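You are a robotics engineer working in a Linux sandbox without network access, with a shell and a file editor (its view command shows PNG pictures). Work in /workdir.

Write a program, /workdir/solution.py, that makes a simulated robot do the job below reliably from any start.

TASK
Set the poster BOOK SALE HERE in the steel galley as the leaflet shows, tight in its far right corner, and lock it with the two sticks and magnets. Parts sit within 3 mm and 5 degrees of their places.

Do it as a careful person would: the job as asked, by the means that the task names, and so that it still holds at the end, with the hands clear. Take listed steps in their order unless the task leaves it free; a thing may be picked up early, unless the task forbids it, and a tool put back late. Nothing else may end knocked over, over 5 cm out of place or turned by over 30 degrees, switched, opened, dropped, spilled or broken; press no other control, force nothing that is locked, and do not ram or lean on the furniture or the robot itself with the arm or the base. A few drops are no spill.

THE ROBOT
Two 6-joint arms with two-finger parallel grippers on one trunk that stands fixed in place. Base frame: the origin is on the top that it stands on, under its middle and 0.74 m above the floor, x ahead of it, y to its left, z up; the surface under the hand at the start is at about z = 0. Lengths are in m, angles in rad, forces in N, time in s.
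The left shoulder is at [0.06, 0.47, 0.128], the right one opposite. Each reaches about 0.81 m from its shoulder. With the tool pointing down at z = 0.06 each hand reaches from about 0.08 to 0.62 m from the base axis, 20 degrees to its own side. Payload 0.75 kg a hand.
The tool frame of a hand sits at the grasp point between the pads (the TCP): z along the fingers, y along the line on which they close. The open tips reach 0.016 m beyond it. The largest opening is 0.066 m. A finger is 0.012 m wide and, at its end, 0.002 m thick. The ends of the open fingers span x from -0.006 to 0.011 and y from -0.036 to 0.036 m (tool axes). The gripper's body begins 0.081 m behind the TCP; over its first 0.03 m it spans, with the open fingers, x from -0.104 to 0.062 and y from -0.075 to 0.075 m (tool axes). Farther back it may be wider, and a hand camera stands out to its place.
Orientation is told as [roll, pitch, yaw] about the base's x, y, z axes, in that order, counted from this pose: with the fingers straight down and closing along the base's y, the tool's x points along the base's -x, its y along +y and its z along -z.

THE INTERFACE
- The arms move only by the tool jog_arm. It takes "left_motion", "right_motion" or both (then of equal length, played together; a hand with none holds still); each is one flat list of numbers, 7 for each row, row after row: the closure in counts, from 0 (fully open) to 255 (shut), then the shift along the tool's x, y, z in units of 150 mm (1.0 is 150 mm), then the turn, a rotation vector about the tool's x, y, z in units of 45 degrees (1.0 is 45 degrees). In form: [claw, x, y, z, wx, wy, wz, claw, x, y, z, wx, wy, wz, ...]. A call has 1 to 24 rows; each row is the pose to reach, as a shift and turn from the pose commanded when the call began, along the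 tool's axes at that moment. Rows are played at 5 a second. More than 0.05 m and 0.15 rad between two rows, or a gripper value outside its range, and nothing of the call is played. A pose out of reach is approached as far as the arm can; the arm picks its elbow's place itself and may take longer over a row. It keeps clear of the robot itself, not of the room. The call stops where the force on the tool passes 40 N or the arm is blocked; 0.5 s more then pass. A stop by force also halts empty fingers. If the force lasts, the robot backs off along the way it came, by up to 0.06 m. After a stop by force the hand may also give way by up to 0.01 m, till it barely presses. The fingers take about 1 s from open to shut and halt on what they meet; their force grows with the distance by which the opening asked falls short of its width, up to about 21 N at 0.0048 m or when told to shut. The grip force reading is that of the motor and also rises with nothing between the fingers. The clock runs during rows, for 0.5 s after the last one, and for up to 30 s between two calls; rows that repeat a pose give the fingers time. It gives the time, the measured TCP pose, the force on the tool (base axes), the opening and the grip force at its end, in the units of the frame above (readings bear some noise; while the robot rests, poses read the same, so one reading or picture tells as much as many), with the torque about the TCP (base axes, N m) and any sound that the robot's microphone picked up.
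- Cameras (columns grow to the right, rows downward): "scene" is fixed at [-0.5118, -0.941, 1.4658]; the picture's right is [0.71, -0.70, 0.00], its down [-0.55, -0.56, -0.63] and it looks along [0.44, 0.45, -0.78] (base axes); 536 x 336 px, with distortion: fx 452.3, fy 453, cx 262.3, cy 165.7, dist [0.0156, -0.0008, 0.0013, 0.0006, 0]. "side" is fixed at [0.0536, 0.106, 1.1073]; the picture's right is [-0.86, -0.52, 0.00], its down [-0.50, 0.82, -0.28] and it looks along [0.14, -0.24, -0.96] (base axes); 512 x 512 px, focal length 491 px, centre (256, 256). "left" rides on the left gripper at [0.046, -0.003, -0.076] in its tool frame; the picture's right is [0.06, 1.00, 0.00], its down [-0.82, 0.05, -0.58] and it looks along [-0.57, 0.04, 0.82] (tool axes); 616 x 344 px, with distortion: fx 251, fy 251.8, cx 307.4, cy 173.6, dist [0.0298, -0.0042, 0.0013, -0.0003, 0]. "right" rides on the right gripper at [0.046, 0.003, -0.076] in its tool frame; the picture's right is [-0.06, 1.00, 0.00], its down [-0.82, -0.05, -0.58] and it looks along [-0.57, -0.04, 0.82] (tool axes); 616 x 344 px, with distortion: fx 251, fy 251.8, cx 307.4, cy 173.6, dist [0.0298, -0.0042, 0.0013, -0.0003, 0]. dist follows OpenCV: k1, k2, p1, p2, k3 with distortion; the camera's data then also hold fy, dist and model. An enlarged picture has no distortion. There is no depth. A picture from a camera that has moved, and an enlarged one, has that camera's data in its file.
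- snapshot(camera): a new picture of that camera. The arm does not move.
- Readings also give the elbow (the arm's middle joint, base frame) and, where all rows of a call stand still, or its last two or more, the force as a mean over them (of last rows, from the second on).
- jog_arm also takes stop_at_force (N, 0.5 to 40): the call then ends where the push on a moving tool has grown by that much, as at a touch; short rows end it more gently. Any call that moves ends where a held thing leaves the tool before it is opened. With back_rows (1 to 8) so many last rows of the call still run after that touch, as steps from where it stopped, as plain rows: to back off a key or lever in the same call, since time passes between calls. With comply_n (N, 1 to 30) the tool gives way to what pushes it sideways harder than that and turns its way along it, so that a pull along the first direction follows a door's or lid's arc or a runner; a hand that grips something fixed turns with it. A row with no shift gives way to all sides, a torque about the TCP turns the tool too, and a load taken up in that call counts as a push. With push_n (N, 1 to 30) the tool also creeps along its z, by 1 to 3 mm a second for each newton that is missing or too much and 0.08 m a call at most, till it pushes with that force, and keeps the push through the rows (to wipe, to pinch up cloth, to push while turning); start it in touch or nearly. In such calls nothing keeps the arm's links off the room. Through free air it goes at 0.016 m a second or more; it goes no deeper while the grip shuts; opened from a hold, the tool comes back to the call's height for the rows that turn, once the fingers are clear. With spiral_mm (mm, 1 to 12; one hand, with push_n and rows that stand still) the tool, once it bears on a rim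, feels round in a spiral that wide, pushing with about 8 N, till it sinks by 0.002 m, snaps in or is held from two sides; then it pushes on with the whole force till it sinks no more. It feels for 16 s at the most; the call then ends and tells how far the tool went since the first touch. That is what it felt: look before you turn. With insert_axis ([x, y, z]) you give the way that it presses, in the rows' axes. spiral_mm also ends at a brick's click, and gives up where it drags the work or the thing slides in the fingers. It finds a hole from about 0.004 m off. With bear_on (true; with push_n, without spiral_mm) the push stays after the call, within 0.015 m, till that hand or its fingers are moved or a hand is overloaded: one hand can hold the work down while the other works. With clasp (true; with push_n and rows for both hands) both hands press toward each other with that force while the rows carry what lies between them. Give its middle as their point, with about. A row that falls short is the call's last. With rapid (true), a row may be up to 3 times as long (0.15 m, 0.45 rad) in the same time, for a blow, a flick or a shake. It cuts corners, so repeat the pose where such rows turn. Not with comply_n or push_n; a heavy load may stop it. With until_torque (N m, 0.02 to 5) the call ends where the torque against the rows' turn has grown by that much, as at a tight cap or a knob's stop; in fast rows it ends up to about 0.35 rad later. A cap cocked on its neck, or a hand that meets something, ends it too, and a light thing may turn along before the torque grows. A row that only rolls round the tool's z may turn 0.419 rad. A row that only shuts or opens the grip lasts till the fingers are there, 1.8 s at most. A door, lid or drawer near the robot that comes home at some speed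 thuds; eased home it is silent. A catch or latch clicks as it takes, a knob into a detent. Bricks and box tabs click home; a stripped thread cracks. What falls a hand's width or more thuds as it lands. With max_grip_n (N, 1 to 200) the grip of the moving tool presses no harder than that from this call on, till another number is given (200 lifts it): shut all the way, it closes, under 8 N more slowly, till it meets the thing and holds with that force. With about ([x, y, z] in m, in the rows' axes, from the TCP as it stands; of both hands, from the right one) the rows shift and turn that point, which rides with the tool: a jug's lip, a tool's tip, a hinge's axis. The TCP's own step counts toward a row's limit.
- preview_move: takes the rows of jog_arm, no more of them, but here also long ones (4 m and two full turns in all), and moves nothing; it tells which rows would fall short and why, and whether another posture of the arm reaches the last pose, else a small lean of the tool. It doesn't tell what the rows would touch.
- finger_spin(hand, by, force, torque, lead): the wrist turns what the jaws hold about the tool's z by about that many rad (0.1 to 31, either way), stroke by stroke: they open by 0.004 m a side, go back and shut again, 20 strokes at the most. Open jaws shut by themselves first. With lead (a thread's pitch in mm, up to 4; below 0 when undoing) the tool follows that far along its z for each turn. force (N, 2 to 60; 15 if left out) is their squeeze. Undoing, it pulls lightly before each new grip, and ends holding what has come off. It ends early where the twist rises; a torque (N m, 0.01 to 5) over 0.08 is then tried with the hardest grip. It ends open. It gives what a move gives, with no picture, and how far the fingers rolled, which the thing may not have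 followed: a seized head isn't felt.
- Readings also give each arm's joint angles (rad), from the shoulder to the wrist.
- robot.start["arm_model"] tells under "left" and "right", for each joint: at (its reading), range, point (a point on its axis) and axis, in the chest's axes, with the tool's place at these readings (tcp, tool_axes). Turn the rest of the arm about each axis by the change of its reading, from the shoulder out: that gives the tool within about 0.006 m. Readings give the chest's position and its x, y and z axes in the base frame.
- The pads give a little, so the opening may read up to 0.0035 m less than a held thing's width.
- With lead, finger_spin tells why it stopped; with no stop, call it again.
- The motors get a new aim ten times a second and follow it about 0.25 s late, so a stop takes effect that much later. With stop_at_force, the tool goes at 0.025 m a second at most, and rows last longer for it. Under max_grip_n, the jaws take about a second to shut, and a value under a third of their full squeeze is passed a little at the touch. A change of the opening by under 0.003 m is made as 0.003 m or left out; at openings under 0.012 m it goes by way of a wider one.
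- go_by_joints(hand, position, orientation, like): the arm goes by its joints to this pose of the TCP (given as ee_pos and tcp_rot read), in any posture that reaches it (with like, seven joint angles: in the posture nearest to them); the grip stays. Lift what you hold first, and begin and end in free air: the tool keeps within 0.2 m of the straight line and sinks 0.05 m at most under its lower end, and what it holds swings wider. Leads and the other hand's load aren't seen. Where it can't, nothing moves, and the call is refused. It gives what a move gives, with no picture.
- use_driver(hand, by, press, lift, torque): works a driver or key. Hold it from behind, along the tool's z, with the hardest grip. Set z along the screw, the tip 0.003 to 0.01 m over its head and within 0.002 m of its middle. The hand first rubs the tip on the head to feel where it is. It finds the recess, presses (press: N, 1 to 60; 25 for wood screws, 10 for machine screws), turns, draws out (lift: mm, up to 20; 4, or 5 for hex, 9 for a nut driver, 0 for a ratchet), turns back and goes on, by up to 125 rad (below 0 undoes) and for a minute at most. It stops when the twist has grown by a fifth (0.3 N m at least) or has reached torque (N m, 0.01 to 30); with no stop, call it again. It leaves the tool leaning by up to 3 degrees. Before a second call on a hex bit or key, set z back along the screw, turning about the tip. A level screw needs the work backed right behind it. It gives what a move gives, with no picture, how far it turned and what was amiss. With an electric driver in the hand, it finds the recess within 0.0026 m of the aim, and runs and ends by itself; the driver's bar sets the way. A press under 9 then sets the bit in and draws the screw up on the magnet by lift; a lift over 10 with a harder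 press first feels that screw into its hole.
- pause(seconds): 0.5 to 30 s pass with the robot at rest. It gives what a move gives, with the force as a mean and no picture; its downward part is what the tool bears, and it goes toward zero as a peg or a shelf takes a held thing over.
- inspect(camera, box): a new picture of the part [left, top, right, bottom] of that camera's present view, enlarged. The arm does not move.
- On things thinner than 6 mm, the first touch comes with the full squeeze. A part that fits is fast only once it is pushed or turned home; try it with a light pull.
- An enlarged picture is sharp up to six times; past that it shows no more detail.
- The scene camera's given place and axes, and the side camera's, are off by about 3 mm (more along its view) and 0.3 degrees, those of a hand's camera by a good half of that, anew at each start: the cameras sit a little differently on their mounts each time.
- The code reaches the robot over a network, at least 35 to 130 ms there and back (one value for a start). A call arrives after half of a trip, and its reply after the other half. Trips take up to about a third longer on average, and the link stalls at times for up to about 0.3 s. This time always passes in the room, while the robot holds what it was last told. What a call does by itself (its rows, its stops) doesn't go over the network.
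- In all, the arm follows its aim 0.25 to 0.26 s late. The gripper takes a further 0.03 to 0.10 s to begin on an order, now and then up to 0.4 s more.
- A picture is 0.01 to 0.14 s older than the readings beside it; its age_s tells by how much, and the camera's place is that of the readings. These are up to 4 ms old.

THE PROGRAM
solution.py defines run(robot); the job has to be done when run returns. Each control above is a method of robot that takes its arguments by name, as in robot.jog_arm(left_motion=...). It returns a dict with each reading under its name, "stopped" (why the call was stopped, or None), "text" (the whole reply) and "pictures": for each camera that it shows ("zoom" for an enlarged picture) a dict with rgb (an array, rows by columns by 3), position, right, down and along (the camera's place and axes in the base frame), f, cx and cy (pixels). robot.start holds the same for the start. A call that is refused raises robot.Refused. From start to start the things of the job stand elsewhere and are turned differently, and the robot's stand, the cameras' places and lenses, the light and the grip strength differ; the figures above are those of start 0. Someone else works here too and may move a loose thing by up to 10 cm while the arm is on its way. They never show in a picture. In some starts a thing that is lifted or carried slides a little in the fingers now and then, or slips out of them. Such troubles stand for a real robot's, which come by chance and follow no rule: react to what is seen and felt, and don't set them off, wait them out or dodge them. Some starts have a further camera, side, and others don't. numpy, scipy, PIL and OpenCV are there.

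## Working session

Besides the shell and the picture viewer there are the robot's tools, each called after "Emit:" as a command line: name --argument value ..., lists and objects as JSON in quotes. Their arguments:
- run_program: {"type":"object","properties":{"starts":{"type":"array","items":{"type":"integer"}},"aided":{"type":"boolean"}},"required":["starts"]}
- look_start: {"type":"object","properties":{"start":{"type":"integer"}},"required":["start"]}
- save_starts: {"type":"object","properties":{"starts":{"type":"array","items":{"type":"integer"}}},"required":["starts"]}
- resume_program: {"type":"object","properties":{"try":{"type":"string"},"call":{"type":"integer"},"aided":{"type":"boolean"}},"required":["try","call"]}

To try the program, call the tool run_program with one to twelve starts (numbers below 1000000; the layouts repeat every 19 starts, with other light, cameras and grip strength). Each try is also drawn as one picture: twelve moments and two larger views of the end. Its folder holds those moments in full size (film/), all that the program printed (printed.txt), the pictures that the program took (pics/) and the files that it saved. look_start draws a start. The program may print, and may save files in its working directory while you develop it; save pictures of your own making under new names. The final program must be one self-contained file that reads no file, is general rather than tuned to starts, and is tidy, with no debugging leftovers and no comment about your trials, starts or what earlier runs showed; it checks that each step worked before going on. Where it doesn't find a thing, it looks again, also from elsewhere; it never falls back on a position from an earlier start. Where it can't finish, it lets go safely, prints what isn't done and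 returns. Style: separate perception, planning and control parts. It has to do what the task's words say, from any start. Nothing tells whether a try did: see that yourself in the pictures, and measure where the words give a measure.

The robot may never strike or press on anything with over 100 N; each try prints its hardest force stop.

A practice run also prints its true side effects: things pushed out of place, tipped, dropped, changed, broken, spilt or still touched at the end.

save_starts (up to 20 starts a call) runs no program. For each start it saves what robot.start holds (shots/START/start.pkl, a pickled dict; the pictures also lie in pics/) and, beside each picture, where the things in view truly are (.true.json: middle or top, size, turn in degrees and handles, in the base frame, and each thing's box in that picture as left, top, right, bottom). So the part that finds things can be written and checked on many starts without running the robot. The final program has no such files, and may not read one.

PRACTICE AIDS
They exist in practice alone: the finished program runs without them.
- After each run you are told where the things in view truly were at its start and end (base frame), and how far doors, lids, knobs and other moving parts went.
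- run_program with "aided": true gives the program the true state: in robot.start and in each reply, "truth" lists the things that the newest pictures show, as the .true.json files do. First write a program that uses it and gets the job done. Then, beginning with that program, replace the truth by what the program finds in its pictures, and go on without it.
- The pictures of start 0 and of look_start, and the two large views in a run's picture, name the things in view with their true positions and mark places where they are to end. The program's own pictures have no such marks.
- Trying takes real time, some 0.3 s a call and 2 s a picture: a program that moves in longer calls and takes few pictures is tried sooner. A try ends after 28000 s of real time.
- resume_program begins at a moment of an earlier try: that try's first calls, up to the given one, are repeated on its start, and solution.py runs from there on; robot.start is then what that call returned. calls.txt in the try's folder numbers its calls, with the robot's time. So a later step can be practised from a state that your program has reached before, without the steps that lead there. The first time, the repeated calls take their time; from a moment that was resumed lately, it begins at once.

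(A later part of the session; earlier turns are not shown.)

```bash
cd /workdir; cat src/1_geometry.py src/3_shapes.py src/4_vision.py
```

```text
"""Sets the poster BOOK SALE HERE in the galley and locks it with the sticks and magnets.

Perception fits models of the galley and the parts to the hand cameras' pictures. Planning picks
grasps, routes and pushes. Control drives the soft arms. The job ties them together: it looks, does
the first step of the leaflet that is not yet right, and looks again.

Poses are 4 x 4 matrices in the base frame; lengths are in m, tables of sizes in mm.
"""
import itertools
from collections import Counter
from dataclasses import dataclass
from types import SimpleNamespace

import cv2
import numpy as np
from scipy.linalg import block_diag
from scipy.spatial.transform import Rotation

cv2.setNumThreads(1)

# ======================================================================================
# Geometry
# ======================================================================================

MM = 1e-3
DEG = np.pi / 180
EX, EY, EZ = np.eye(3)
TOOL_DOWN = np.diag([-1.0, 1.0, -1.0])
norm = np.linalg.norm


def expm(w):
    return cv2.Rodrigues(np.asarray(w, float))[0]


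def logm(R):
    return Rotation.from_matrix(R).as_rotvec()


def unit(v):
    return v / np.maximum(norm(v, axis=-1, keepdims=True), 1e-12)


def orthonormal(R):
    u, _, v = np.linalg.svd(R)
    return u @ v


def frame(R=np.eye(3), p=(0, 0, 0)):
    T = np.eye(4)
    T[:3, :3], T[:3, 3] = R, p
    return T


def planar(p, yaw):
    return frame(expm(yaw * EZ), p)


def inv(T):
    return frame(T[:3, :3].T, -T[:3, :3].T @ T[:3, 3])


def apply(T, points):
    return np.asarray(points) @ T[:3, :3].T + T[:3, 3]


def shifted(T, shift):
    return frame(T[:3, :3], T[:3, 3] + shift)


def moved(T, change):
    """T shifted by change[:3] and turned about its own origin by change[3:]."""
    return frame(expm(change[3:]) @ T[:3, :3], T[:3, 3] + change[:3])


def offset(A, B):
    """The change that moves B onto A."""
    return np.r_[A[:3, 3] - B[:3, 3], logm(A[:3, :3] @ B[:3, :3].T)]


def yaw_of(T):
    return np.arctan2(T[1, 0] - T[0, 1], T[0, 0] + T[1, 1])


def tilt_of(T):
    return np.arccos(np.clip(T[2, 2], -1, 1))


def turn_about(axis, a, b):
    """The angle about the axis that turns a toward b."""
    return np.arctan2(np.linalg.det([axis, a, b]), a @ b - (a @ axis) * (b @ axis))


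def spread(xy, z, tilt, yaw):
    """Covariance of a pose, from standard deviations in mm and degrees."""
    return np.diag(np.array([xy * MM, xy * MM, z * MM, tilt * DEG, tilt * DEG, yaw * DEG]) ** 2)


def box_corners(box):
    return np.array(list(itertools.product(*np.transpose(box))))


def box_surface(box, step):
    ticks = [np.linspace(lo, hi, int(np.ceil((hi - lo) / step)) + 1) for lo, hi in np.transpose(box)]
    points = np.array(list(itertools.product(*ticks)))
    return points[((points == box[0]) | (points == box[1])).any(1)]


class ArmModel:
    """An arm's kinematics, with what has been learnt of how its true pose differs from its readings."""

    JOINTS = [0, 1, 3, 4, 5, 6]

    def __init__(self, hand, start):
        model = start["arm_model"][hand]
        chest = frame(orthonormal(np.transpose(start["chest axes"])), start["chest position"])
        self.hand = hand
        self.side = 1 if hand == "left" else -1
        self.zero = np.array(model["at"])[self.JOINTS]
        self.limits = np.array(model["range"])[self.JOINTS]
        self.points = apply(chest, np.array(model["point"])[self.JOINTS])
        self.axes = unit(np.array(model["axis"])[self.JOINTS]) @ chest[:3, :3].T
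        self.tool = chest @ frame(orthonormal(np.transpose(model["tool_axes"])), model["tcp"])
        self.wrist = apply(inv(self.tool), self.points[4])
        self.shoulder = self.points[1]
        self.errors = np.zeros(12)  # of each joint's reading: offsets, then gains
        self.local_fix = np.eye(4)  # what the latest picture added to that
        self.read_mount = self.mount = None  # the camera in the tool frame: as given, as measured

    def chain(self, q):
        """The tool's pose, and each joint's axis and a point on it."""
        T, axes, points = np.eye(4), [], []
        for axis, point, angle in zip(self.axes, self.points, q - self.zero):
            axes.append(T[:3, :3] @ axis)
            points.append(apply(T, point))
            R = expm(axis * angle)
            T = T @ frame(R, point - R @ point)
        return T @ self.tool, np.array(axes), np.array(points)

    def pose(self, q):
        return self.chain(q)[0]

    def jacobian(self, q, point):
        _, axes, points = self.chain(q)
        return np.vstack([np.cross(axes, point - points).T, axes.T])

    def stretch(self, T):
        return norm(apply(T, self.wrist) - self.shoulder)

    def solve(self, T):
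        """Joint angles for a pose, elbow up and wrist bent down; None if it is too far."""
        a, p = self.axes, self.points
        upper, fore = p[1] - p[2], p[4] - p[2]
        target = apply(T, self.wrist) - p[1]
        cosine = (upper @ upper + fore @ fore - target @ target) / (2 * norm(upper) * norm(fore))
        if abs(cosine) >= 1:
            return None
        d = np.zeros(6)
        d[0] = turn_about(a[0], p[4] - p[1], target)
        bend = turn_about(a[2], upper, fore)
        d[2] = np.sign(bend) * np.arccos(cosine) - bend
        waist, elbow = expm(a[0] * d[0]), expm(a[2] * d[2])
        d[1] = turn_about(a[1], elbow @ fore - upper, waist.T @ target)
        rest = (waist @ expm(a[1] * d[1]) @ elbow).T @ T[:3, :3] @ self.tool[:3, :3].T
        d[4] = np.arccos(np.clip(a[3] @ rest @ a[5], -1, 1)) - turn_about(a[4], a[3], a[5])
        pitch = expm(a[4] * d[4])
        d[3] = turn_about(a[3], pitch @ a[5], rest @ a[5])
        d[5] = turn_about(a[5], a[4], (expm(a[3] * d[3]) @ pitch).T @ rest @ a[4])
        return (self.zero + d + np.pi) % (2 * np.pi) - np.pi

    def true_angles(self, q):
        return q + self.errors[:6] + self.errors[6:] * (q - self.zero)

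    def true_pose(self, q):
        return self.local_fix @ self.pose(self.true_angles(q))

    def readings_for(self, T):
        """The joint readings at which the tool truly is at T, or None."""
        q = self.solve(inv(self.local_fix) @ T)
        if q is None:
            return None
        return self.zero + (q - self.zero - self.errors[:6]) / (1 + self.errors[6:])

# Materials, and their shares of red, green and blue.
TABLE, BOARD, WOOD, INK, STEEL, BLUE, YELLOW, RED, BROWN = range(9)
CHROMA = np.array([[.388, .342, .270], [.280, .383, .337], [.405, .349, .246], [.330, .337, .333], [.313, .338, .349],
                   [.200, .317, .483], [.464, .395, .141], [.630, .195, .175], [.445, .311, .244]])

SKIN = 2.5 * MM


def glyph_rings(letter):
    return [np.array([p.split(",") for p in ring.split()], float) for ring in GLYPHS[letter].split("/")]


def paint(rings, cell, half):
    """Filled rings as a square picture of 2 half + 1 cells; rows run along y."""
    size = 4 * (2 * half + 1)
    image = np.zeros((size, size), np.uint8)
    cv2.fillPoly(image, [((ring / cell * 4 + size / 2 - 0.5) * 16).round().astype(np.int32) for ring in rings], 255,
                 shift=4)
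    return cv2.resize(image, None, fx=0.25, fy=0.25, interpolation=cv2.INTER_AREA).astype(np.float32) / 255


class Shape:
    """A rigid thing made of boxes, with sample points along its edges.

    An edge sample is a point, the edge's direction and the normals of the two faces that meet there.
    The core is a set of points that lie SKIN deep under the surface; ups are the directions that can
    point up while it rests on level ground.
    """

    def __init__(self, material, boxes, letter=None, has_edge=lambda point, axis: True, sole=None):
        self.material, self.letter = material, letter
        self.boxes = self.solids = np.array(boxes, float) * MM
        self.faces = [(box, material) for box in self.boxes]
        self.ups = np.vstack([np.eye(3), -np.eye(3)])
        edges = [e for box in self.boxes for e in self._box_edges(box) if has_edge(e[0] / MM, e[1])]
        relief = []
        if letter:
            top = self.boxes[0, 1, 2]
            relief = [e for ring in glyph_rings(letter) for e in self._relief_edges(ring * MM, top, top + 3 * MM)]
            self.solids = self.boxes + [[0, 0, 0], [0, 0, 3 * MM]]
            self.stencil = paint(glyph_rings(letter), 0.25, 80) > 0.5
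        if sole:
            self.faces.append((np.array(sole) * MM, STEEL))
            self.solids = np.array([(self.faces[-1][0][0], self.boxes[0, 1]), *self.boxes[1:]])
        self.edges = np.array(edges + relief)
        self.is_ink = np.arange(len(self.edges)) >= len(edges)
        self.corners = np.vstack([box_corners(box) for box in self.solids])
        self.size = np.ptp(self.corners, axis=0)
        self.core = np.vstack([box_surface(box + [[SKIN], [-SKIN]], 6 * MM) for box in self.solids
                               if (box[1] - box[0]).min() > 2 * SKIN] or [self.corners])
        self.is_bar = len(boxes) == 1 and 0.1 < self.size[0] < 0.2

    def inked(self, xy):
        column, row = np.clip(xy / (0.25 * MM) + 80.5, 0, 160).astype(int)
        return self.stencil[row, column]

    @staticmethod
    def _box_edges(box):
        for a in range(3):
            b, c = (a + 1) % 3, (a + 2) % 3
            count = max(2, int((box[1, a] - box[0, a]) / (3 * MM)))
            count = min(count, 12 + count // 3)
            for i, j, share in itertools.product((0, 1), (0, 1), (np.arange(count) + 0.8) / (count + 0.6)):
                point = box[0] + share * (box[1] - box[0])
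                point[b], point[c] = box[i, b], box[j, c]
                yield point, np.eye(3)[a], (2 * i - 1) * np.eye(3)[b], (2 * j - 1) * np.eye(3)[c]

    @staticmethod
    def _relief_edges(ring, foot, top):
        ring = np.vstack([ring, ring[:1]])
        run = np.r_[0, np.cumsum(norm(np.diff(ring, axis=0), axis=1))]

        def at(s):
            return np.array([np.interp(s % run[-1], run, ring[:, 0]), np.interp(s % run[-1], run, ring[:, 1]), 0])

        for s in np.arange(MM, run[-1], 2 * MM):
            along = at(s + MM) - at(s - MM)
            if norm(along) > 1.93 * MM:
                outward = np.cross(unit(along), EZ)
                yield at(s) + foot * EZ, unit(along), -EZ, outward
                yield at(s) + top * EZ, unit(along), EZ, outward


def bar(material, length, width, height):
    half = np.array([length, width, height]) / 2
    return Shape(material, [(-half, half)])


# Parts have their origin in their middle and z up; a letter's top is toward y, and the fingers close along y.
SHAPES = {letter: Shape(WOOD, [((-15, -21, -11.5), (15, 21, 8.5))], letter) for letter in GLYPHS}
SHAPES["strip"] = bar(BROWN, 120, 8, 16)
SHAPES["side stick"] = bar(BLUE, 140, 20, 16)
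SHAPES["foot stick"] = bar(YELLOW, 118, 20, 16)
SHAPES["magnet"] = Shape(RED, [((-20, -11, -12), (20, 11, -2)), ((-14.5, -3.7, -2), (14.5, 3.7, 13.6))],
                         has_edge=lambda point, axis: abs(point[0]) > 15 or abs(point[1]) > 4 or point[2] > 0,
                         sole=((-20, -11, -14), (20, 11, -12)))
SHAPES["magnet"].ups = unit(np.array([EZ, EY, -EY, (0, 16, -7), (0, -16, -7)]))

# The galley has its origin on its floor in the far right corner, the board in the middle of its top.
WIDTH, DEPTH, WALL, WALL_HEIGHT = 192, 212, 4, 16
BOARD_Z, FLOOR_Z = 9 * MM, 13 * MM


def galley_has_edge(point, axis):
    if point[2] > 0.1:
        return True
    return point[2] > -0.1 and axis[2] == 0 and point[0] < 0.1 and -0.1 < point[1] < WIDTH + 0.1


GALLEY = Shape(STEEL, [((0, -WALL, 0), (WALL, WIDTH + WALL, WALL_HEIGHT)), ((-DEPTH, -WALL, 0), (0, 0, WALL_HEIGHT)),
                       ((-DEPTH, WIDTH, 0), (0, WIDTH + WALL, WALL_HEIGHT)),
                       ((-DEPTH, -WALL, -4), (WALL, WIDTH + WALL, 0))], has_edge=galley_has_edge)
CHOCKS = Shape(WOOD, [((x, y, -4), (x + dx, y + dy, 2)) for x, y, dx, dy in (
    (WALL, -WALL - 8, 8, 34), (WALL, WIDTH + WALL - 26, 8, 34), (WALL - 26, -WALL - 8, 26, 8),
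    (WALL - 26, WIDTH + WALL, 26, 8), (-DEPTH - 8, -WALL - 8, 8, 34), (-DEPTH - 8, WIDTH + WALL - 26, 8, 34),
    (-DEPTH, -WALL - 8, 26, 8), (-DEPTH, WIDTH + WALL, 26, 8))])
BOARD_SHAPE = Shape(BOARD, [((-150, -421, -1), (150, 421, 0))], has_edge=lambda point, axis: point[2] > -0.1)
BOARD_FROM_GALLEY = frame(p=np.array([-79, WIDTH / 2, -4]) * MM)
LEAFLET_GAP, LEAFLET_LEAN = 20 * MM, 30 * DEG  # how far behind the board a leaflet stands, and how it leans back

# The hand, in the tool frame. A finger is three convex pieces, with y counted outward from its pad.
FULL_GAP = 66 * MM
FINGERTIP = np.array([3.3, 0, 16]) * MM
FINGER_SECTIONS = [((-1.7, 8.4), (0, 1.6), 16), ((-18.6, 21), (4.3, 23.5), -33), ((-23, 22.5), (5, 24.5), -39),
                   ((-27, 30), (5.5, 25.5), -47), ((-27, 30), (6, 26), -55), ((-20, 22), (6, 26), -62),
                   ((-20, 22), (6, 26), -73)]
FINGER_RINGS = np.array([[(x, y, z) for x in xs for y in ys] for xs, ys, z in FINGER_SECTIONS]) * MM
HAND_BOXES = np.array([((-25, -75, -111), (31, 75, -73)), ((-110, -28, -160), (0, 28, -81)),
                       ((30, -14, -100), (62, 14, -66)), ((-45, -45, -220), (45, 45, -111))]) * MM

# The robot's own fixed parts, as upright cylinders: x, y, radius, height.
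COLUMNS = np.array([(0, 0, 47, 90), (0, 0, 28, 1200), (60, 470, 110, 30), (60, -470, 110, 30),
                    (60, 470, 92, 260), (60, -470, 92, 260)]) * MM


def on_both_fingers(points, gap):
    return [(points + gap / 2 * EY) * [1, side, 1] for side in (1, -1)]


class Body:
    """A shape at a pose; cov is that pose's covariance."""

    def __init__(self, kind, T, cov=None, shape=None):
        self.kind, self.T, self.cov = kind, T, cov
        self.shape = shape or SHAPES[kind]
        self.score = 0.0  # the share of its edges that the latest picture showed where expected
        self.belief = 0.0  # the evidence for this pose against one that looks much the same
        self.sharpest = 0.0  # the sharpness of the best picture that has shown it

    @property
    def centre(self):
        return self.T[:3, 3]

    def corners(self):
        return apply(self.T, self.shape.corners)

    def distance(self, points):
        """The least distance from the points to the body, the galley's floor aside; below zero inside it."""
        local, least = apply(inv(self.T), points), np.inf
        for box in self.shape.solids[self.shape.solids[:, 1, 2] > 0 if self.kind == "galley" else ...]:
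            beyond = np.maximum(box[0] - local, local - box[1])
            least = (norm(np.maximum(beyond, 0), axis=1) + np.minimum(beyond.max(1), 0)).min(initial=least)
        return least

    def squared(self):
        """The pose turned the least so that the body rests on one of its faces."""
        ups = self.shape.ups @ self.T[:3, :3].T
        up = ups[ups[:, 2].argmax()]
        return moved(self.T, np.r_[0, 0, 0, np.arccos(min(up[2], 1)) * unit(np.cross(up, EZ))])

    def adopt(self, other):
        self.T, self.cov, self.score = other.T, other.cov, other.score
< truncated lines 356-566 >
...ies onto the picture's edges, searching so many pixels far in turn.

    prior is the joint covariance of the camera's and the bodies' poses about their means; without
    it the camera stays. Gives the joint covariance after the fit, and for each body how many edge
    samples show, what share of them was found, and how many of those lie at its ends.
    """
    things = [view, *bodies]
    means = means or [thing.T for thing in things]
    if prior is None:
        prior = block_diag(1e-14 * np.eye(6), *[body.cov for body in bodies])
    information = stiffness = np.linalg.inv(prior)
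    count = found = ends = np.zeros(len(bodies))
    for reach in reaches:
        edges = expected_edges(view, bodies, others)
        if len(edges.owner) == 0:
            break
        distances, weights, trust = match_edges(view, edges, reach)
        slope = np.stack([((view.project(edges.points + 1e-5 * axis) - edges.pixels) * edges.across).sum(1) / 1e-5
                          for axis in np.eye(3)], 1)
        J = np.zeros((len(slope), len(prior)))
        J[:, :6] = -np.c_[slope, np.cross(edges.points - view.eye, slope)]
        for i, body in enumerate(bodies):
            k = edges.owner == i
            J[k, 6 * i + 6:6 * i + 12] = np.c_[slope[k], np.cross(edges.points[k] - body.centre, slope[k])]
        pull = stiffness @ np.concatenate([offset(thing.T, mean) for thing, mean in zip(things, means)])
        change = np.zeros(len(prior))
        for width in np.geomspace(max(reach / 2, 0.8), max(reach / 8, 0.6), 6):
            likely = weights * np.exp(-0.5 * ((distances - (J @ change)[:, None]) / width) ** 2)
            total = likely.sum(1)
            weight = trust * total / (total + 0.1) / (1 + 0.25 * width ** 2)
            information = stiffness + (J.T * weight) @ J
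            aim = (likely * distances).sum(1) / np.maximum(total, 1e-9)
            change = np.linalg.solve(information, J.T @ (weight * aim) - pull)
        for thing, part in zip(things, change.reshape(-1, 6)):
            thing.T = moved(thing.T, part)
        hit = (np.minimum(2 * weights, 1) * np.exp(-0.5 * (distances - (J @ change)[:, None]) ** 2)).max(1)
        count, found, ends = (np.bincount(edges.owner, trust * w, len(bodies)) for w in (1, hit, hit * edges.is_end))
    cov = np.linalg.inv(information)
    return SimpleNamespace(cov=cov, covs=[cov[i:i + 6, i:i + 6] for i in range(6, len(cov), 6)],
                           count=count, score=found / np.maximum(count, 1e-9), ends=ends)


def measure_mount(views):
    """The shift of the camera in the tool frame that puts the open fingers' outlines where they show."""
    back = np.arange(2, 28, 2.0)[:, None]
    outer, inner = np.array([0.196, 0.458, -1]), np.array([-0.344, 0.092, -1])
    points = np.vstack([[7.36, 5.27, 16] + back * outer, [-1.68, 0, 16] + back * inner]) * MM
    directions = np.repeat([outer, inner], len(back), 0)
    is_outer = np.tile(np.arange(len(points)) < len(back), 2)
    steps, shifts = np.arange(-14, 14.1, 0.25), []
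    for view, gap in views:
        at = np.vstack(on_both_fingers(points, gap))
        pixels = view.project(at)
        along = unit(view.project(np.vstack(on_both_fingers(points + 1e-4 * directions, gap))) - pixels)
        across = np.c_[-along[:, 1], along[:, 0]]
        across *= np.where(is_outer, -np.sign(across[:, 1]), -np.sign(across[:, 0] * at[:, 1]))[:, None]
        light = view.sample(pixels[:, None] + steps[None, :, None] * across[:, None]).sum(2)
        rise = np.maximum(light[:, 4:] - light[:, :-4], 0)
        contrast = rise / (light[:, 4:] + light[:, :-4] + 30)
        near = rise ** 2 * (np.abs(np.arange(rise.shape[1]) - contrast.argmax(1)[:, None]) <= 8)
        distance = near @ steps[2:-2] / np.maximum(near.sum(1), 1e-9)
        J = np.stack([((view.project(at - 1e-5 * axis) - pixels) * across).sum(1) / 1e-5 for axis in np.eye(3)], 1)
        weight = clear = 1.0 * (contrast.max(1) > 0.1)
        for _ in range(10):
            shift = np.linalg.solve((J.T * weight) @ J + 1e4 * np.eye(3), J.T @ (weight * distance))
            weight = clear / (1 + ((distance - J @ shift) / 0.5) ** 2)
        shifts.append(shift)
    return np.median(shifts, 0)


def find_galley(views):
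    """The rough pose of the grey tray on the green board, and how well it fits there."""
    cell, evidence = 4 * MM, 0.0
    for view in views:
        points, rgb, seen = view.from_above(FLOOR_Z + 4 * MM, cell)
        colours = classify(rgb)
        evidence = evidence + seen * (1.0 * colours[STEEL] - colours[BOARD])
    evidence = np.clip(evidence, -1, 1).astype(np.float32)
    grid = np.stack(np.meshgrid(*[np.arange(-42, 43) * cell] * 2, indexing="ij"), -1)
    half = np.array([DEPTH + WALL, WIDTH + 2 * WALL]) * MM / 2
    best = (-np.inf, None)
    for yaw in np.arange(-21, 22, 3) * DEG:
        outside = (np.abs(grid @ expm(yaw * EZ)[:2, :2]) - half).max(-1)
        pattern = np.where(outside < 0, 1.0, -2.0 * (outside < 24 * MM)).astype(np.float32)
        match = cv2.GaussianBlur(cv2.filter2D(evidence, -1, pattern, borderType=cv2.BORDER_CONSTANT), (0, 0), 1)
        i, j = np.unravel_index(match.argmax(), match.shape)
        if match[i, j] > best[0]:
            corner = frame(p=[half[0] - WALL * MM, WALL * MM - half[1], 0])
            best = (match[i, j], planar([*points[i, j, :2], FLOOR_Z], yaw) @ corner)
    return best[1], best[0] / np.abs(pattern).sum()


class LetterReader:
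    """Reads a block's letter by correlation with every letter at every turn."""

    CELL, HALF, TURNS = 1.5, 17, 36

    def __init__(self):
        face = [np.array([(-14.5, -20.5), (14.5, -20.5), (14.5, 20.5), (-14.5, 20.5)])]
        self.turns = np.arange(self.TURNS) * 2 * np.pi / self.TURNS
        self.faces = np.array([self._paint(face, turn).ravel() for turn in self.turns])
        letters = -np.array([[cv2.GaussianBlur(self._paint(glyph_rings(letter), turn), (0, 0), 0.7).ravel()
                              for letter in GLYPHS] for turn in self.turns])
        faces = self.faces[:, None]
        letters -= (letters * faces).sum(2, keepdims=True) / faces.sum(2, keepdims=True)
        self.letters = letters * faces / np.sqrt((letters ** 2 * faces).sum(2, keepdims=True))

    def _paint(self, rings, turn):
        return paint([ring @ expm(turn * EZ)[:2, :2].T for ring in rings], self.CELL, self.HALF)

    def read(self, view, block, slack):
        """(correlation, letter, pose), best first, for a block whose face lies within slack cells of this one's."""
        ticks = np.arange(-self.HALF - slack, self.HALF + slack + 1) * self.CELL * MM
        x, y = np.meshgrid(ticks, ticks)
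        pixels = view.project(apply(block, np.stack([x, y, np.full_like(x, 10 * MM)], -1)))
        seen = view.sees(pixels, 1)
        if seen.sum() < 100:
            return []
        woodiness = view.sample(pixels) @ np.float32([1, 0, -0.6])
        woodiness = np.where(seen, woodiness - woodiness[seen].mean(), 0)
        side = 2 * self.HALF + 1
        windows = np.lib.stride_tricks.sliding_window_view(woodiness, (side, side)).reshape(-1, side * side)
        area = self.faces.sum(1)
        energy = windows ** 2 @ self.faces.T - (windows @ self.faces.T) ** 2 / area + 40 * area
        match = (windows @ self.letters.reshape(-1, side * side).T).reshape(len(windows), self.TURNS, -1)
        match /= np.sqrt(energy)[..., None]
        readings = []
        for i, letter in enumerate(GLYPHS):
            best = match[..., i].max(0).argmax()
            for turn in (best, (best + self.TURNS // 2) % self.TURNS):
                window = match[:, turn, i].argmax()
                row, column = np.array(divmod(window, 2 * slack + 1)) - slack
                pose = block @ planar(np.array([column, row, 0]) * self.CELL * MM, self.turns[turn])
                readings.append((match[window, turn, i], letter, pose))
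        return sorted(readings, key=lambda reading: -reading[0])

    def correlation(self, view, block):
        return max((match for match, letter, pose in self.read(view, block.T, 0)
                    if letter == block.kind and pose[:3, 0] @ block.T[:3, 0] > 0.99), default=0.0)


READER = LetterReader()


def fit_alone(view, body, others, within=4):
    """Fits one body, searching so many mm far, and notes its score; tells how much was found of its ends."""
    scale = view.pixels_per_mm(body.centre)
    result = fit(view, [body], others, (3 + within * scale, 2 + within * scale / 2, 3))
    body.cov, body.score = result.covs[0], result.score[0]
    return result.ends[0]


def find_blocks(view, known, others):
    """The blocks with their letter up that are not among the known bodies."""
    points, rgb, seen = view.from_above(27 * MM, 2 * MM)
    colours = classify(rgb)
    ink, wood = ((colours[material] & seen).astype(np.uint8) for material in (INK, WOOD))
    ink &= 1 - cv2.morphologyEx(ink, cv2.MORPH_OPEN, np.ones((9, 9), np.uint8))
    disc = cv2.getStructuringElement(cv2.MORPH_ELLIPSE, (19, 19)).astype(np.float32)
    ink, wood = (cv2.filter2D(mask.astype(np.float32), -1, disc / disc.sum()) for mask in (ink, wood))
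    blocky = np.minimum(ink, 1.5 * wood) + 0.3 * np.minimum(ink + wood, 1) * (ink > 0.1)
    blocky = cv2.GaussianBlur(blocky, (0, 0), 2)
    peaks = (blocky == cv2.dilate(blocky, np.ones((11, 11)))) & (blocky > 0.33) & seen
    found = []
    for point in points[peaks][np.argsort(-blocky[peaks])]:
        if any(body.shape.letter and norm((body.centre - point)[:2]) < 0.022 for body in known + found):
            continue
        block = identify_block(view, point - 10 * MM * EZ, known + others + found)
        if block:
            found.append(block)
    return found


def identify_block(view, point, others):
    readings = READER.read(view, frame(p=point), 7)
    if not readings or readings[0][0] < 0.35:
        return None
    if readings[0][0] < 0.72:
        face = apply(readings[0][2], 10 * MM * EZ)
        for azimuth in np.arange(6) * np.pi / 3:
            R = expm(0.35 * np.array([np.cos(azimuth), np.sin(azimuth), 0]))
            readings += READER.read(view, frame(R, face - 10 * MM * R[:, 2]), 3)[:4]
        readings.sort(key=lambda reading: -reading[0])
    best, merit = None, 1.25
    for match, letter, pose in readings[:4]:
        if match < max(0.5, readings[0][0] - 0.12):
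            break
        block = Body(letter, pose, spread(8, 10, 12, 8))
        fit_alone(view, block, others)
        match = READER.correlation(view, block)
        whole = view.share_seen(block, others) > 0.8 and view.colour_share(block, others) > 0.5
        if whole and min(match, block.score) > 0.55 and match + block.score > merit:
            best, merit = block, match + block.score
    return best


def slide_to_ends(view, body, others, within):
    """Slides a bar along itself to where its colour is; tells whether it had to."""
    half, up = body.shape.size[0] / 2, np.abs(body.T[2, :3]).argmax()
    top = body.centre + body.T[:3, up] * np.sign(body.T[2, up]) * body.shape.size[up] / 2
    run = np.arange(-half - within, half + within, MM)
    points = top + run[:, None] * body.T[:3, 0]
    pixels = view.project(points)
    seen = view.sees(pixels, 1) & (cast_rays(view.eye, points, others)[0] > 0.98)
    seen &= (np.abs(run) < half) | (cast_rays(view.eye, points, [body])[0] > 8)
    weight = np.minimum(norm(np.gradient(pixels, axis=0), axis=1), 2)
    evidence = seen * weight * (2.0 * classify(view.sample(pixels[None])[0])[body.shape.material] - 1)
    covered = np.convolve(evidence, np.ones(round(2 * half / MM)), "valid")
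    shifts = (np.arange(len(covered)) - len(covered) // 2) * MM
    best = (covered - 50 * np.abs(shifts)).argmax()
    if covered[best] < covered[len(covered) // 2] + 6:
        return False
    along = np.r_[body.T[:3, 0], 0, 0, 0]
    body.T, body.cov = shifted(body.T, shifts[best] * along[:3]), body.cov + np.outer(along, along) * (4 * MM) ** 2
    return True


def resting_rolls(kind):
    """The turns about its length at which a bar or magnet can lie."""
    return np.array((0, 90, -90, 114, -114) if kind == "magnet" else (0, 90)) * DEG


def find_coloured(view, known, others):
    """The strips, sticks and magnets that are not among the known bodies."""
    colours = classify(view.rgb)
    unexplained = view.free & (1 - cv2.dilate(view.silhouette(known), np.ones((7, 7), np.uint8)))
    found = []
    for kind in ("side stick", "foot stick", "strip", "magnet"):
        shape = SHAPES[kind]
        coloured = colours[shape.material] & (view.free > 0)
        mask = cv2.morphologyEx(coloured & unexplained, cv2.MORPH_OPEN, np.ones((3, 3), np.uint8))
        count, labels = cv2.connectedComponents(mask)
        for label in range(1, count):
            pixels = np.argwhere(labels == label)[:, ::-1]
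            if len(pixels) < 60:
                continue
            points = view.on_level(pixels[::1 + len(pixels) // 400], 17 * MM)
            scale = view.pixels_per_mm(points.mean(0))
            if scale > 0.45 and 0.3 < len(pixels) * (MM / scale) ** 2 / (shape.size[0] * shape.size[1]) < 8:
                body = identify_coloured(view, kind, points, coloured, known + others + found)
                if body and not any(other.kind == kind and overlap(other, body) for other in found):
                    found.append(body)
    return found


def overlap(a, b):
    return (np.abs(apply(inv(a.T), b.centre)) < a.shape.size / 2 + [0, 4 * MM, 15 * MM]).all()


def identify_coloured(view, kind, points, coloured, others):
    shape, middle = SHAPES[kind], points.mean(0)
    direction = np.linalg.svd(points[:, :2] - middle[:2], full_matrices=False)[2][0]
    turns = [0] if shape.is_bar else np.arange(6) * np.pi / 6
    around = cv2.circle(np.zeros_like(view.free), tuple(view.project(middle).astype(int).tolist()),
                        int(0.6 * shape.size[0] / MM * view.pixels_per_mm(middle)), 1, -1) > 0

    def agreement(body):
        drawn = (view.silhouette([body]) & view.free) > 0
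        return (drawn & coloured).sum() / max((drawn | (coloured & around)).sum(), 1)

    guesses = []
    for roll, turn in itertools.product(resting_rolls(kind), turns):
        R = expm((np.arctan2(direction[1], direction[0]) + turn) * EZ) @ expm(roll * EX)
        bulk = R @ np.average(shape.boxes.mean(1), 0, np.prod(shape.boxes[:, 1] - shape.boxes[:, 0], 1))
        body = Body(kind, frame(R, middle - bulk), spread(8, 6, 6, 10))
        if shape.is_bar:
            slide_to_ends(view, body, others, 50 * MM)
        guesses.append(body)
    best, merit = None, 1.1
    for body in sorted(guesses, key=agreement, reverse=True)[:6]:
        fit_alone(view, body, others, 5)
        total = body.score + agreement(body) + 0.1 * (tilt_of(body.T) < 30 * DEG)
        if body.score > 0.45 and total > merit and view.share_seen(body, others) > (0.45 if shape.is_bar else 0.8):
            best, merit = body, total
    return best
```

```bash
cd /workdir; sed -n 1,215p src/4_vision.py
```

```text
# ======================================================================================
# Perception: one picture
# ======================================================================================

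def camera_pose(picture):
    axes = np.array([picture["right"], picture["down"], picture["along"]]).T
    return frame(orthonormal(axes), picture["position"])


def classify(rgb):
    """Which pixels have the colour of which material."""
    r, g, b = np.moveaxis((rgb + 3) / (rgb + 3).sum(-1, keepdims=True), -1, 0)
    grey = (np.abs(g - (r + b) / 2) < 0.035) & (r - b < 0.07) & (b - r < 0.09)
    green = (g - r > 0.05) & (g - b > 0.015)
    return {STEEL: grey & ~green, BOARD: green, INK: grey,
            WOOD: (r - b > 0.085) & (r - g < 0.15) & (b > 0.16),
            RED: (r - g > 0.2) & (g - b < 0.035),
            BROWN: (g < 0.326) & (r - g > 0.07) & (r - g < 0.3) & (g - b > 0.025),
            BLUE: b - r > 0.18,
            YELLOW: (b < 0.175) & (r - g < 0.14) & (g - b > 0.18)}


class View:
    """A hand camera's picture, its pose T, and the part of it that the fingers leave free."""

    def __init__(self, picture, mount, gap):
        self.rgb = cv2.GaussianBlur(picture["rgb"].astype(np.float32), (0, 0), 0.7)
        self.focal = np.array([picture["f"], picture.get("fy", picture["f"])])
        self.centre = np.array([picture["cx"], picture["cy"]]) - 0.5
        self.distortion = np.array(picture.get("dist", np.zeros(5)), float)
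        self.size = np.array(self.rgb.shape[1::-1])
        self.T = mount
        self.free = np.ones(self.rgb.shape[:2], np.uint8)
        for rings in on_both_fingers(FINGER_RINGS, gap):
            for i in range(len(rings) - 1):
                hull = self.outline(rings[i:i + 2].reshape(-1, 3))
                cv2.fillConvexPoly(self.free, hull, 0)
                cv2.polylines(self.free, [hull], True, 0, 6 if i == 0 else 16)

    @property
    def eye(self):
        return self.T[:3, 3]

    def project(self, points):
        local = (np.asarray(points) - self.eye) @ self.T[:3, :3]
        depth = np.maximum(local[..., 2], 1e-3)
        x, y = np.clip(local[..., 0] / depth, -2.5, 2.5), np.clip(local[..., 1] / depth, -2.5, 2.5)
        k1, k2, p1, p2 = self.distortion[:4]
        r2 = x * x + y * y
        k = 1 + r2 * (k1 + r2 * k2)
        return np.stack([x * k + 2 * p1 * x * y + p2 * (r2 + 2 * x * x),
                         y * k + 2 * p2 * x * y + p1 * (r2 + 2 * y * y)], -1) * self.focal + self.centre

    def on_level(self, pixels, z):
        """Where the rays through these pixels meet the height z."""
        K = np.array([[self.focal[0], 0, self.centre[0]], [0, self.focal[1], self.centre[1]], [0, 0, 1]])
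        xy = cv2.undistortPoints(np.asarray(pixels, float).reshape(-1, 1, 2), K, self.distortion).reshape(-1, 2)
        rays = np.c_[xy, np.ones(len(xy))] @ self.T[:3, :3].T
        return self.eye + rays * (z - self.eye[2]) / np.minimum(rays[:, 2:], -1e-3)

    def sample(self, pixels):
        pixels = pixels.astype(np.float32)
        return cv2.remap(self.rgb, pixels[..., 0], pixels[..., 1], cv2.INTER_LINEAR)

    def sees(self, pixels, margin=3):
        inside = ((pixels >= margin) & (pixels < self.size - 1 - margin)).all(-1)
        index = np.where(inside[..., None], pixels + 0.5, 0).astype(int)
        return inside & (self.free[index[..., 1], index[..., 0]] > 0)

    def pixels_per_mm(self, point):
        return self.focal[0] * MM / norm(point - self.eye)

    def outline(self, points):
        return cv2.convexHull(self.project(points).round().astype(np.int32))

    def silhouette(self, bodies):
        mask = np.zeros_like(self.free)
        for body in bodies:
            for corners in body.corners().reshape(-1, 8, 3):
                if ((corners - self.eye) @ self.T[:3, 2]).min() > 0.02:
                    cv2.fillConvexPoly(mask, self.outline(corners), 1)
        return mask

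    def share_seen(self, body, others=()):
        """How much of the body's upper half lies in the picture, hidden neither by the fingers nor by others."""
        points = apply(body.T, body.shape.edges[::5, 0])
        points = points[points[:, 2] > points[:, 2].min() + 0.4 * np.ptp(points[:, 2])]
        seen = self.sees(self.project(points))
        reach = 1 - 3 * MM / norm(points - self.eye, axis=1)
        return np.mean(seen & (cast_rays(self.eye, points, others)[0] > reach)) if seen.any() else 0.0

    def sharpness(self, point):
        """Pixels per mm on a level surface, in its most foreshortened direction."""
        return self.pixels_per_mm(point) * max(unit(self.eye - point)[2], 0.05)

    def colour_share(self, body, others):
        """How much of what should show of the body has the colour that it should."""
        points = apply(body.T, body.shape.core)
        pixels = self.project(points)
        far, material, _ = cast_rays(self.eye, points, [body])
        seen = self.sees(pixels) & (far < cast_rays(self.eye, points, others)[0]) & (material != STEEL)
        colours = classify(self.sample(pixels[None])[0])
        return sum((colours[each] & seen & (material == each)).sum() for each in colours) / max(seen.sum(), 1)

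    def from_above(self, z, cell, region=(-0.04, 0.64, -0.68, 0.68)):
        """The picture laid out on the height z: points, their colours, and which of them are seen."""
        x, y = np.meshgrid(np.arange(*region[:2], cell), np.arange(*region[2:], cell), indexing="ij")
        points = np.stack([x, y, np.full_like(x, z)], -1)
        pixels, rays = self.project(points), unit(points - self.eye)
        seen = self.sees(pixels, 1) & (rays @ self.T[:3, 2] > 0.2) & (rays[..., 2] < -0.5)
        return points, self.sample(pixels), seen


def cast_rays(eye, points, bodies):
    """The first box on each ray: how far it is (1 at the point), its material, and the z of its face's normal."""
    rays = (points - eye).astype(np.float32)
    far, material, up = np.full(len(rays), 9.0), np.full(len(rays), TABLE), np.ones(len(rays))
    for body in bodies:
        R = body.T[:3, :3]
        origin, local = (eye - body.centre) @ R, (rays @ R.astype(np.float32)).T
        inverse = 1 / np.where(np.abs(local) < 1e-9, 1e-9, local)
        for (low, high), colour in body.shape.faces:
            a, b = (low - origin)[:, None] * inverse, (high - origin)[:, None] * inverse
            entries = np.minimum(a, b)
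            entry = entries.max(0)
            hit = np.flatnonzero((entry < np.maximum(a, b).min(0)) & (entry < far) & (entry > 0))
            axis = entries[:, hit].argmax(0)
            far[hit], material[hit] = entry[hit], colour
            up[hit] = -np.sign(inverse[axis, hit]) * R[2, axis]
        for rise in np.array([3, 2, 1, 0.1]) * MM if body.shape.letter else ():
            entry = (body.shape.boxes[0, 1, 2] + rise - origin[2]) * inverse[2]
            hit = (entry < far) & (entry > 0) & body.shape.inked(origin[:2, None] + entry * local[:2])
            far[hit], material[hit] = entry[hit], INK
    return far, material, up


def expected_edges(view, bodies, others):
    """The bodies' edge samples that should show, with the material and facing inside and outside of each."""
    columns = []
    for i, body in enumerate(bodies):
        edges = body.shape.edges @ body.T[:3, :3].T
        edges[:, 0] += body.centre
        facing = np.einsum("nij,nj->ni", edges[:, 2:], unit(view.eye - edges[:, 0]))
        rim = (facing[:, 0] > 0) != (facing[:, 1] > 0)
        k = np.where(body.shape.is_ink, rim, facing.max(1) > 0.03) & view.sees(view.project(edges[:, 0]))
        columns.append((np.full(k.sum(), i), edges[k], rim[k], body.shape.is_ink[k]))
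    owner, edges, rim, ink = (np.concatenate(column) for column in zip(*columns))
    points = edges[:, 0]
    outward = unit(np.cross(points - view.eye, edges[:, 1]))
    outward *= np.where((outward * (edges[:, 2] + edges[:, 3])).sum(1) < 0, -1, 1)[:, None]
    distance = norm(points - view.eye, axis=1)
    step = np.clip(1.8 * distance / view.focal[0], 0.5 * MM, 1.5 * MM)
    beside = np.vstack([points - step[:, None] * outward, points + step[:, None] * outward])
    far, material, up = (a.reshape(2, -1) for a in cast_rays(view.eye, beside, [*bodies, *others]))
    depth = (far - 1) * distance
    own = np.array([body.shape.material for body in bodies])[owner]
    flush = (material[0] == material[1]) & (np.abs(up[0] - up[1]) < 0.5) & (np.abs(depth[0] - depth[1]) < 5 * MM)
    k = (depth.max(0) > -2 * step - MM) & (material[0] == np.where(ink, INK, own))
    k &= np.where((material == INK).any(0), (material == WOOD).any(0), True)
    k &= ~(flush & (rim | (up[0] > 0.5)))
    points, pixels = points[k], view.project(points[k])
    along = unit(view.project(points + 1e-4 * edges[k, 1]) - pixels)
    across = np.c_[-along[:, 1], along[:, 0]]
    across *= np.sign((across * (view.project(points + 1e-4 * outward[k]) - pixels)).sum(1))[:, None]
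    lengthwise = np.array([body.T[:3, 0] for body in bodies])[owner[k]]
    return SimpleNamespace(owner=owner[k], points=points, pixels=pixels, along=along, across=across,
                           material=material[:, k], up=up[:, k], is_end=np.abs((lengthwise * edges[k, 1]).sum(1)) < 0.5)


def match_edges(view, edges, reach):
    """For each expected edge, the four likeliest steps of colour across it: their distances and weights."""
    steps = np.arange(-int(reach) - 3, int(reach) + 4)
    line = edges.pixels[:, None] + steps[None, :, None] * edges.across[:, None]
    rgb = np.mean([view.sample(line + side * edges.along[:, None]) for side in (-1.3, 0, 1.3)], 0) + 4
    seen = view.sees(line, 1)
    light = rgb.sum(2)
    chroma = rgb / light[..., None]
    inner, outer = CHROMA[edges.material]
    change = chroma[:, 4:] - chroma[:, :-4]
    toward = (change * unit(outer - inner)[:, None]).sum(2)
    by_colour = np.clip(toward / (0.35 * norm(outer - inner, axis=1)[:, None] + 0.004), 0, 1)
    by_colour *= toward > 0.6 * norm(change, axis=2)

    # Where both sides have much the same colour, the brightness tells: tops are brighter than sides, and ink is dark.
    same, ink, up = edges.material[0] == edges.material[1], edges.material == INK, edges.up
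    plain = same | np.isin(edges.material, (WOOD, TABLE)).all(0)
    sign = np.where(np.abs(up[0] - up[1]) > 0.5, np.sign(up[1] - up[0]), -1 * (same & (up[0] > 0.5)))
    sign = np.where(ink.any(0), 1.0 * ink[0] - ink[1], sign * (same | ~plain) * (edges.material[0] != RED))[:, None]
    brighter = (light[:, 4:] - light[:, :-4]) / (light[:, 4:] + light[:, :-4])
    brighter = np.where(sign == 0, np.abs(brighter), sign * brighter)
    stray = np.maximum(norm(chroma[:, 4:] - outer[:, None], axis=2) * ~ink[1, :, None],
                       norm(chroma[:, :-4] - inner[:, None], axis=2) * ~ink[0, :, None])
    allowed = 0.05 + 0.35 * norm(np.where(ink[0, :, None], outer, inner) - 1 / 3, axis=1)[:, None]
    by_light = np.clip(brighter / np.where(plain, 0.06, 0.15)[:, None], 0, 1) * np.clip(2 - 1.3 * stray / allowed, 0, 1)
    by_light *= (plain | np.isin(edges.material, (WOOD, INK, BROWN)).all(0))[:, None]
    by_colour *= ~(plain | ink.any(0))[:, None]

    fitting = np.maximum(by_light, by_colour) * (seen[:, :-4] & seen[:, 4:])
    slope = norm(rgb[:, 3:-1] - rgb[:, 1:-3], axis=2)
    before, here, after = slope[:, :-2], slope[:, 1:-1], slope[:, 2:]
    weight = ((here >= before) & (here > after)) * fitting[:, 1:-1] * here / (here + 10)
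    fraction = np.clip(0.5 * (before - after) / np.minimum(before - 2 * here + after, -1e-6), -1, 1)
    best = np.argsort(-weight, axis=1)[:, :4]
    return (np.take_along_axis(steps[3:-3] + fraction, best, 1), np.take_along_axis(weight, best, 1),
            np.where(plain, 0.5, 1.0))


def fit(view, bodies, others, reaches, prior=None, means=None):
    """Moves the camera and the bodies onto the picture's edges, searching so many pixels far in turn.

    prior is the joint covariance of the camera's and the bodies' poses about their means; without
    it the camera stays. Gives the joint covariance after the fit, and for each body how many edge
    samples show, what share of them was found, and how many of those lie at its ends.
```

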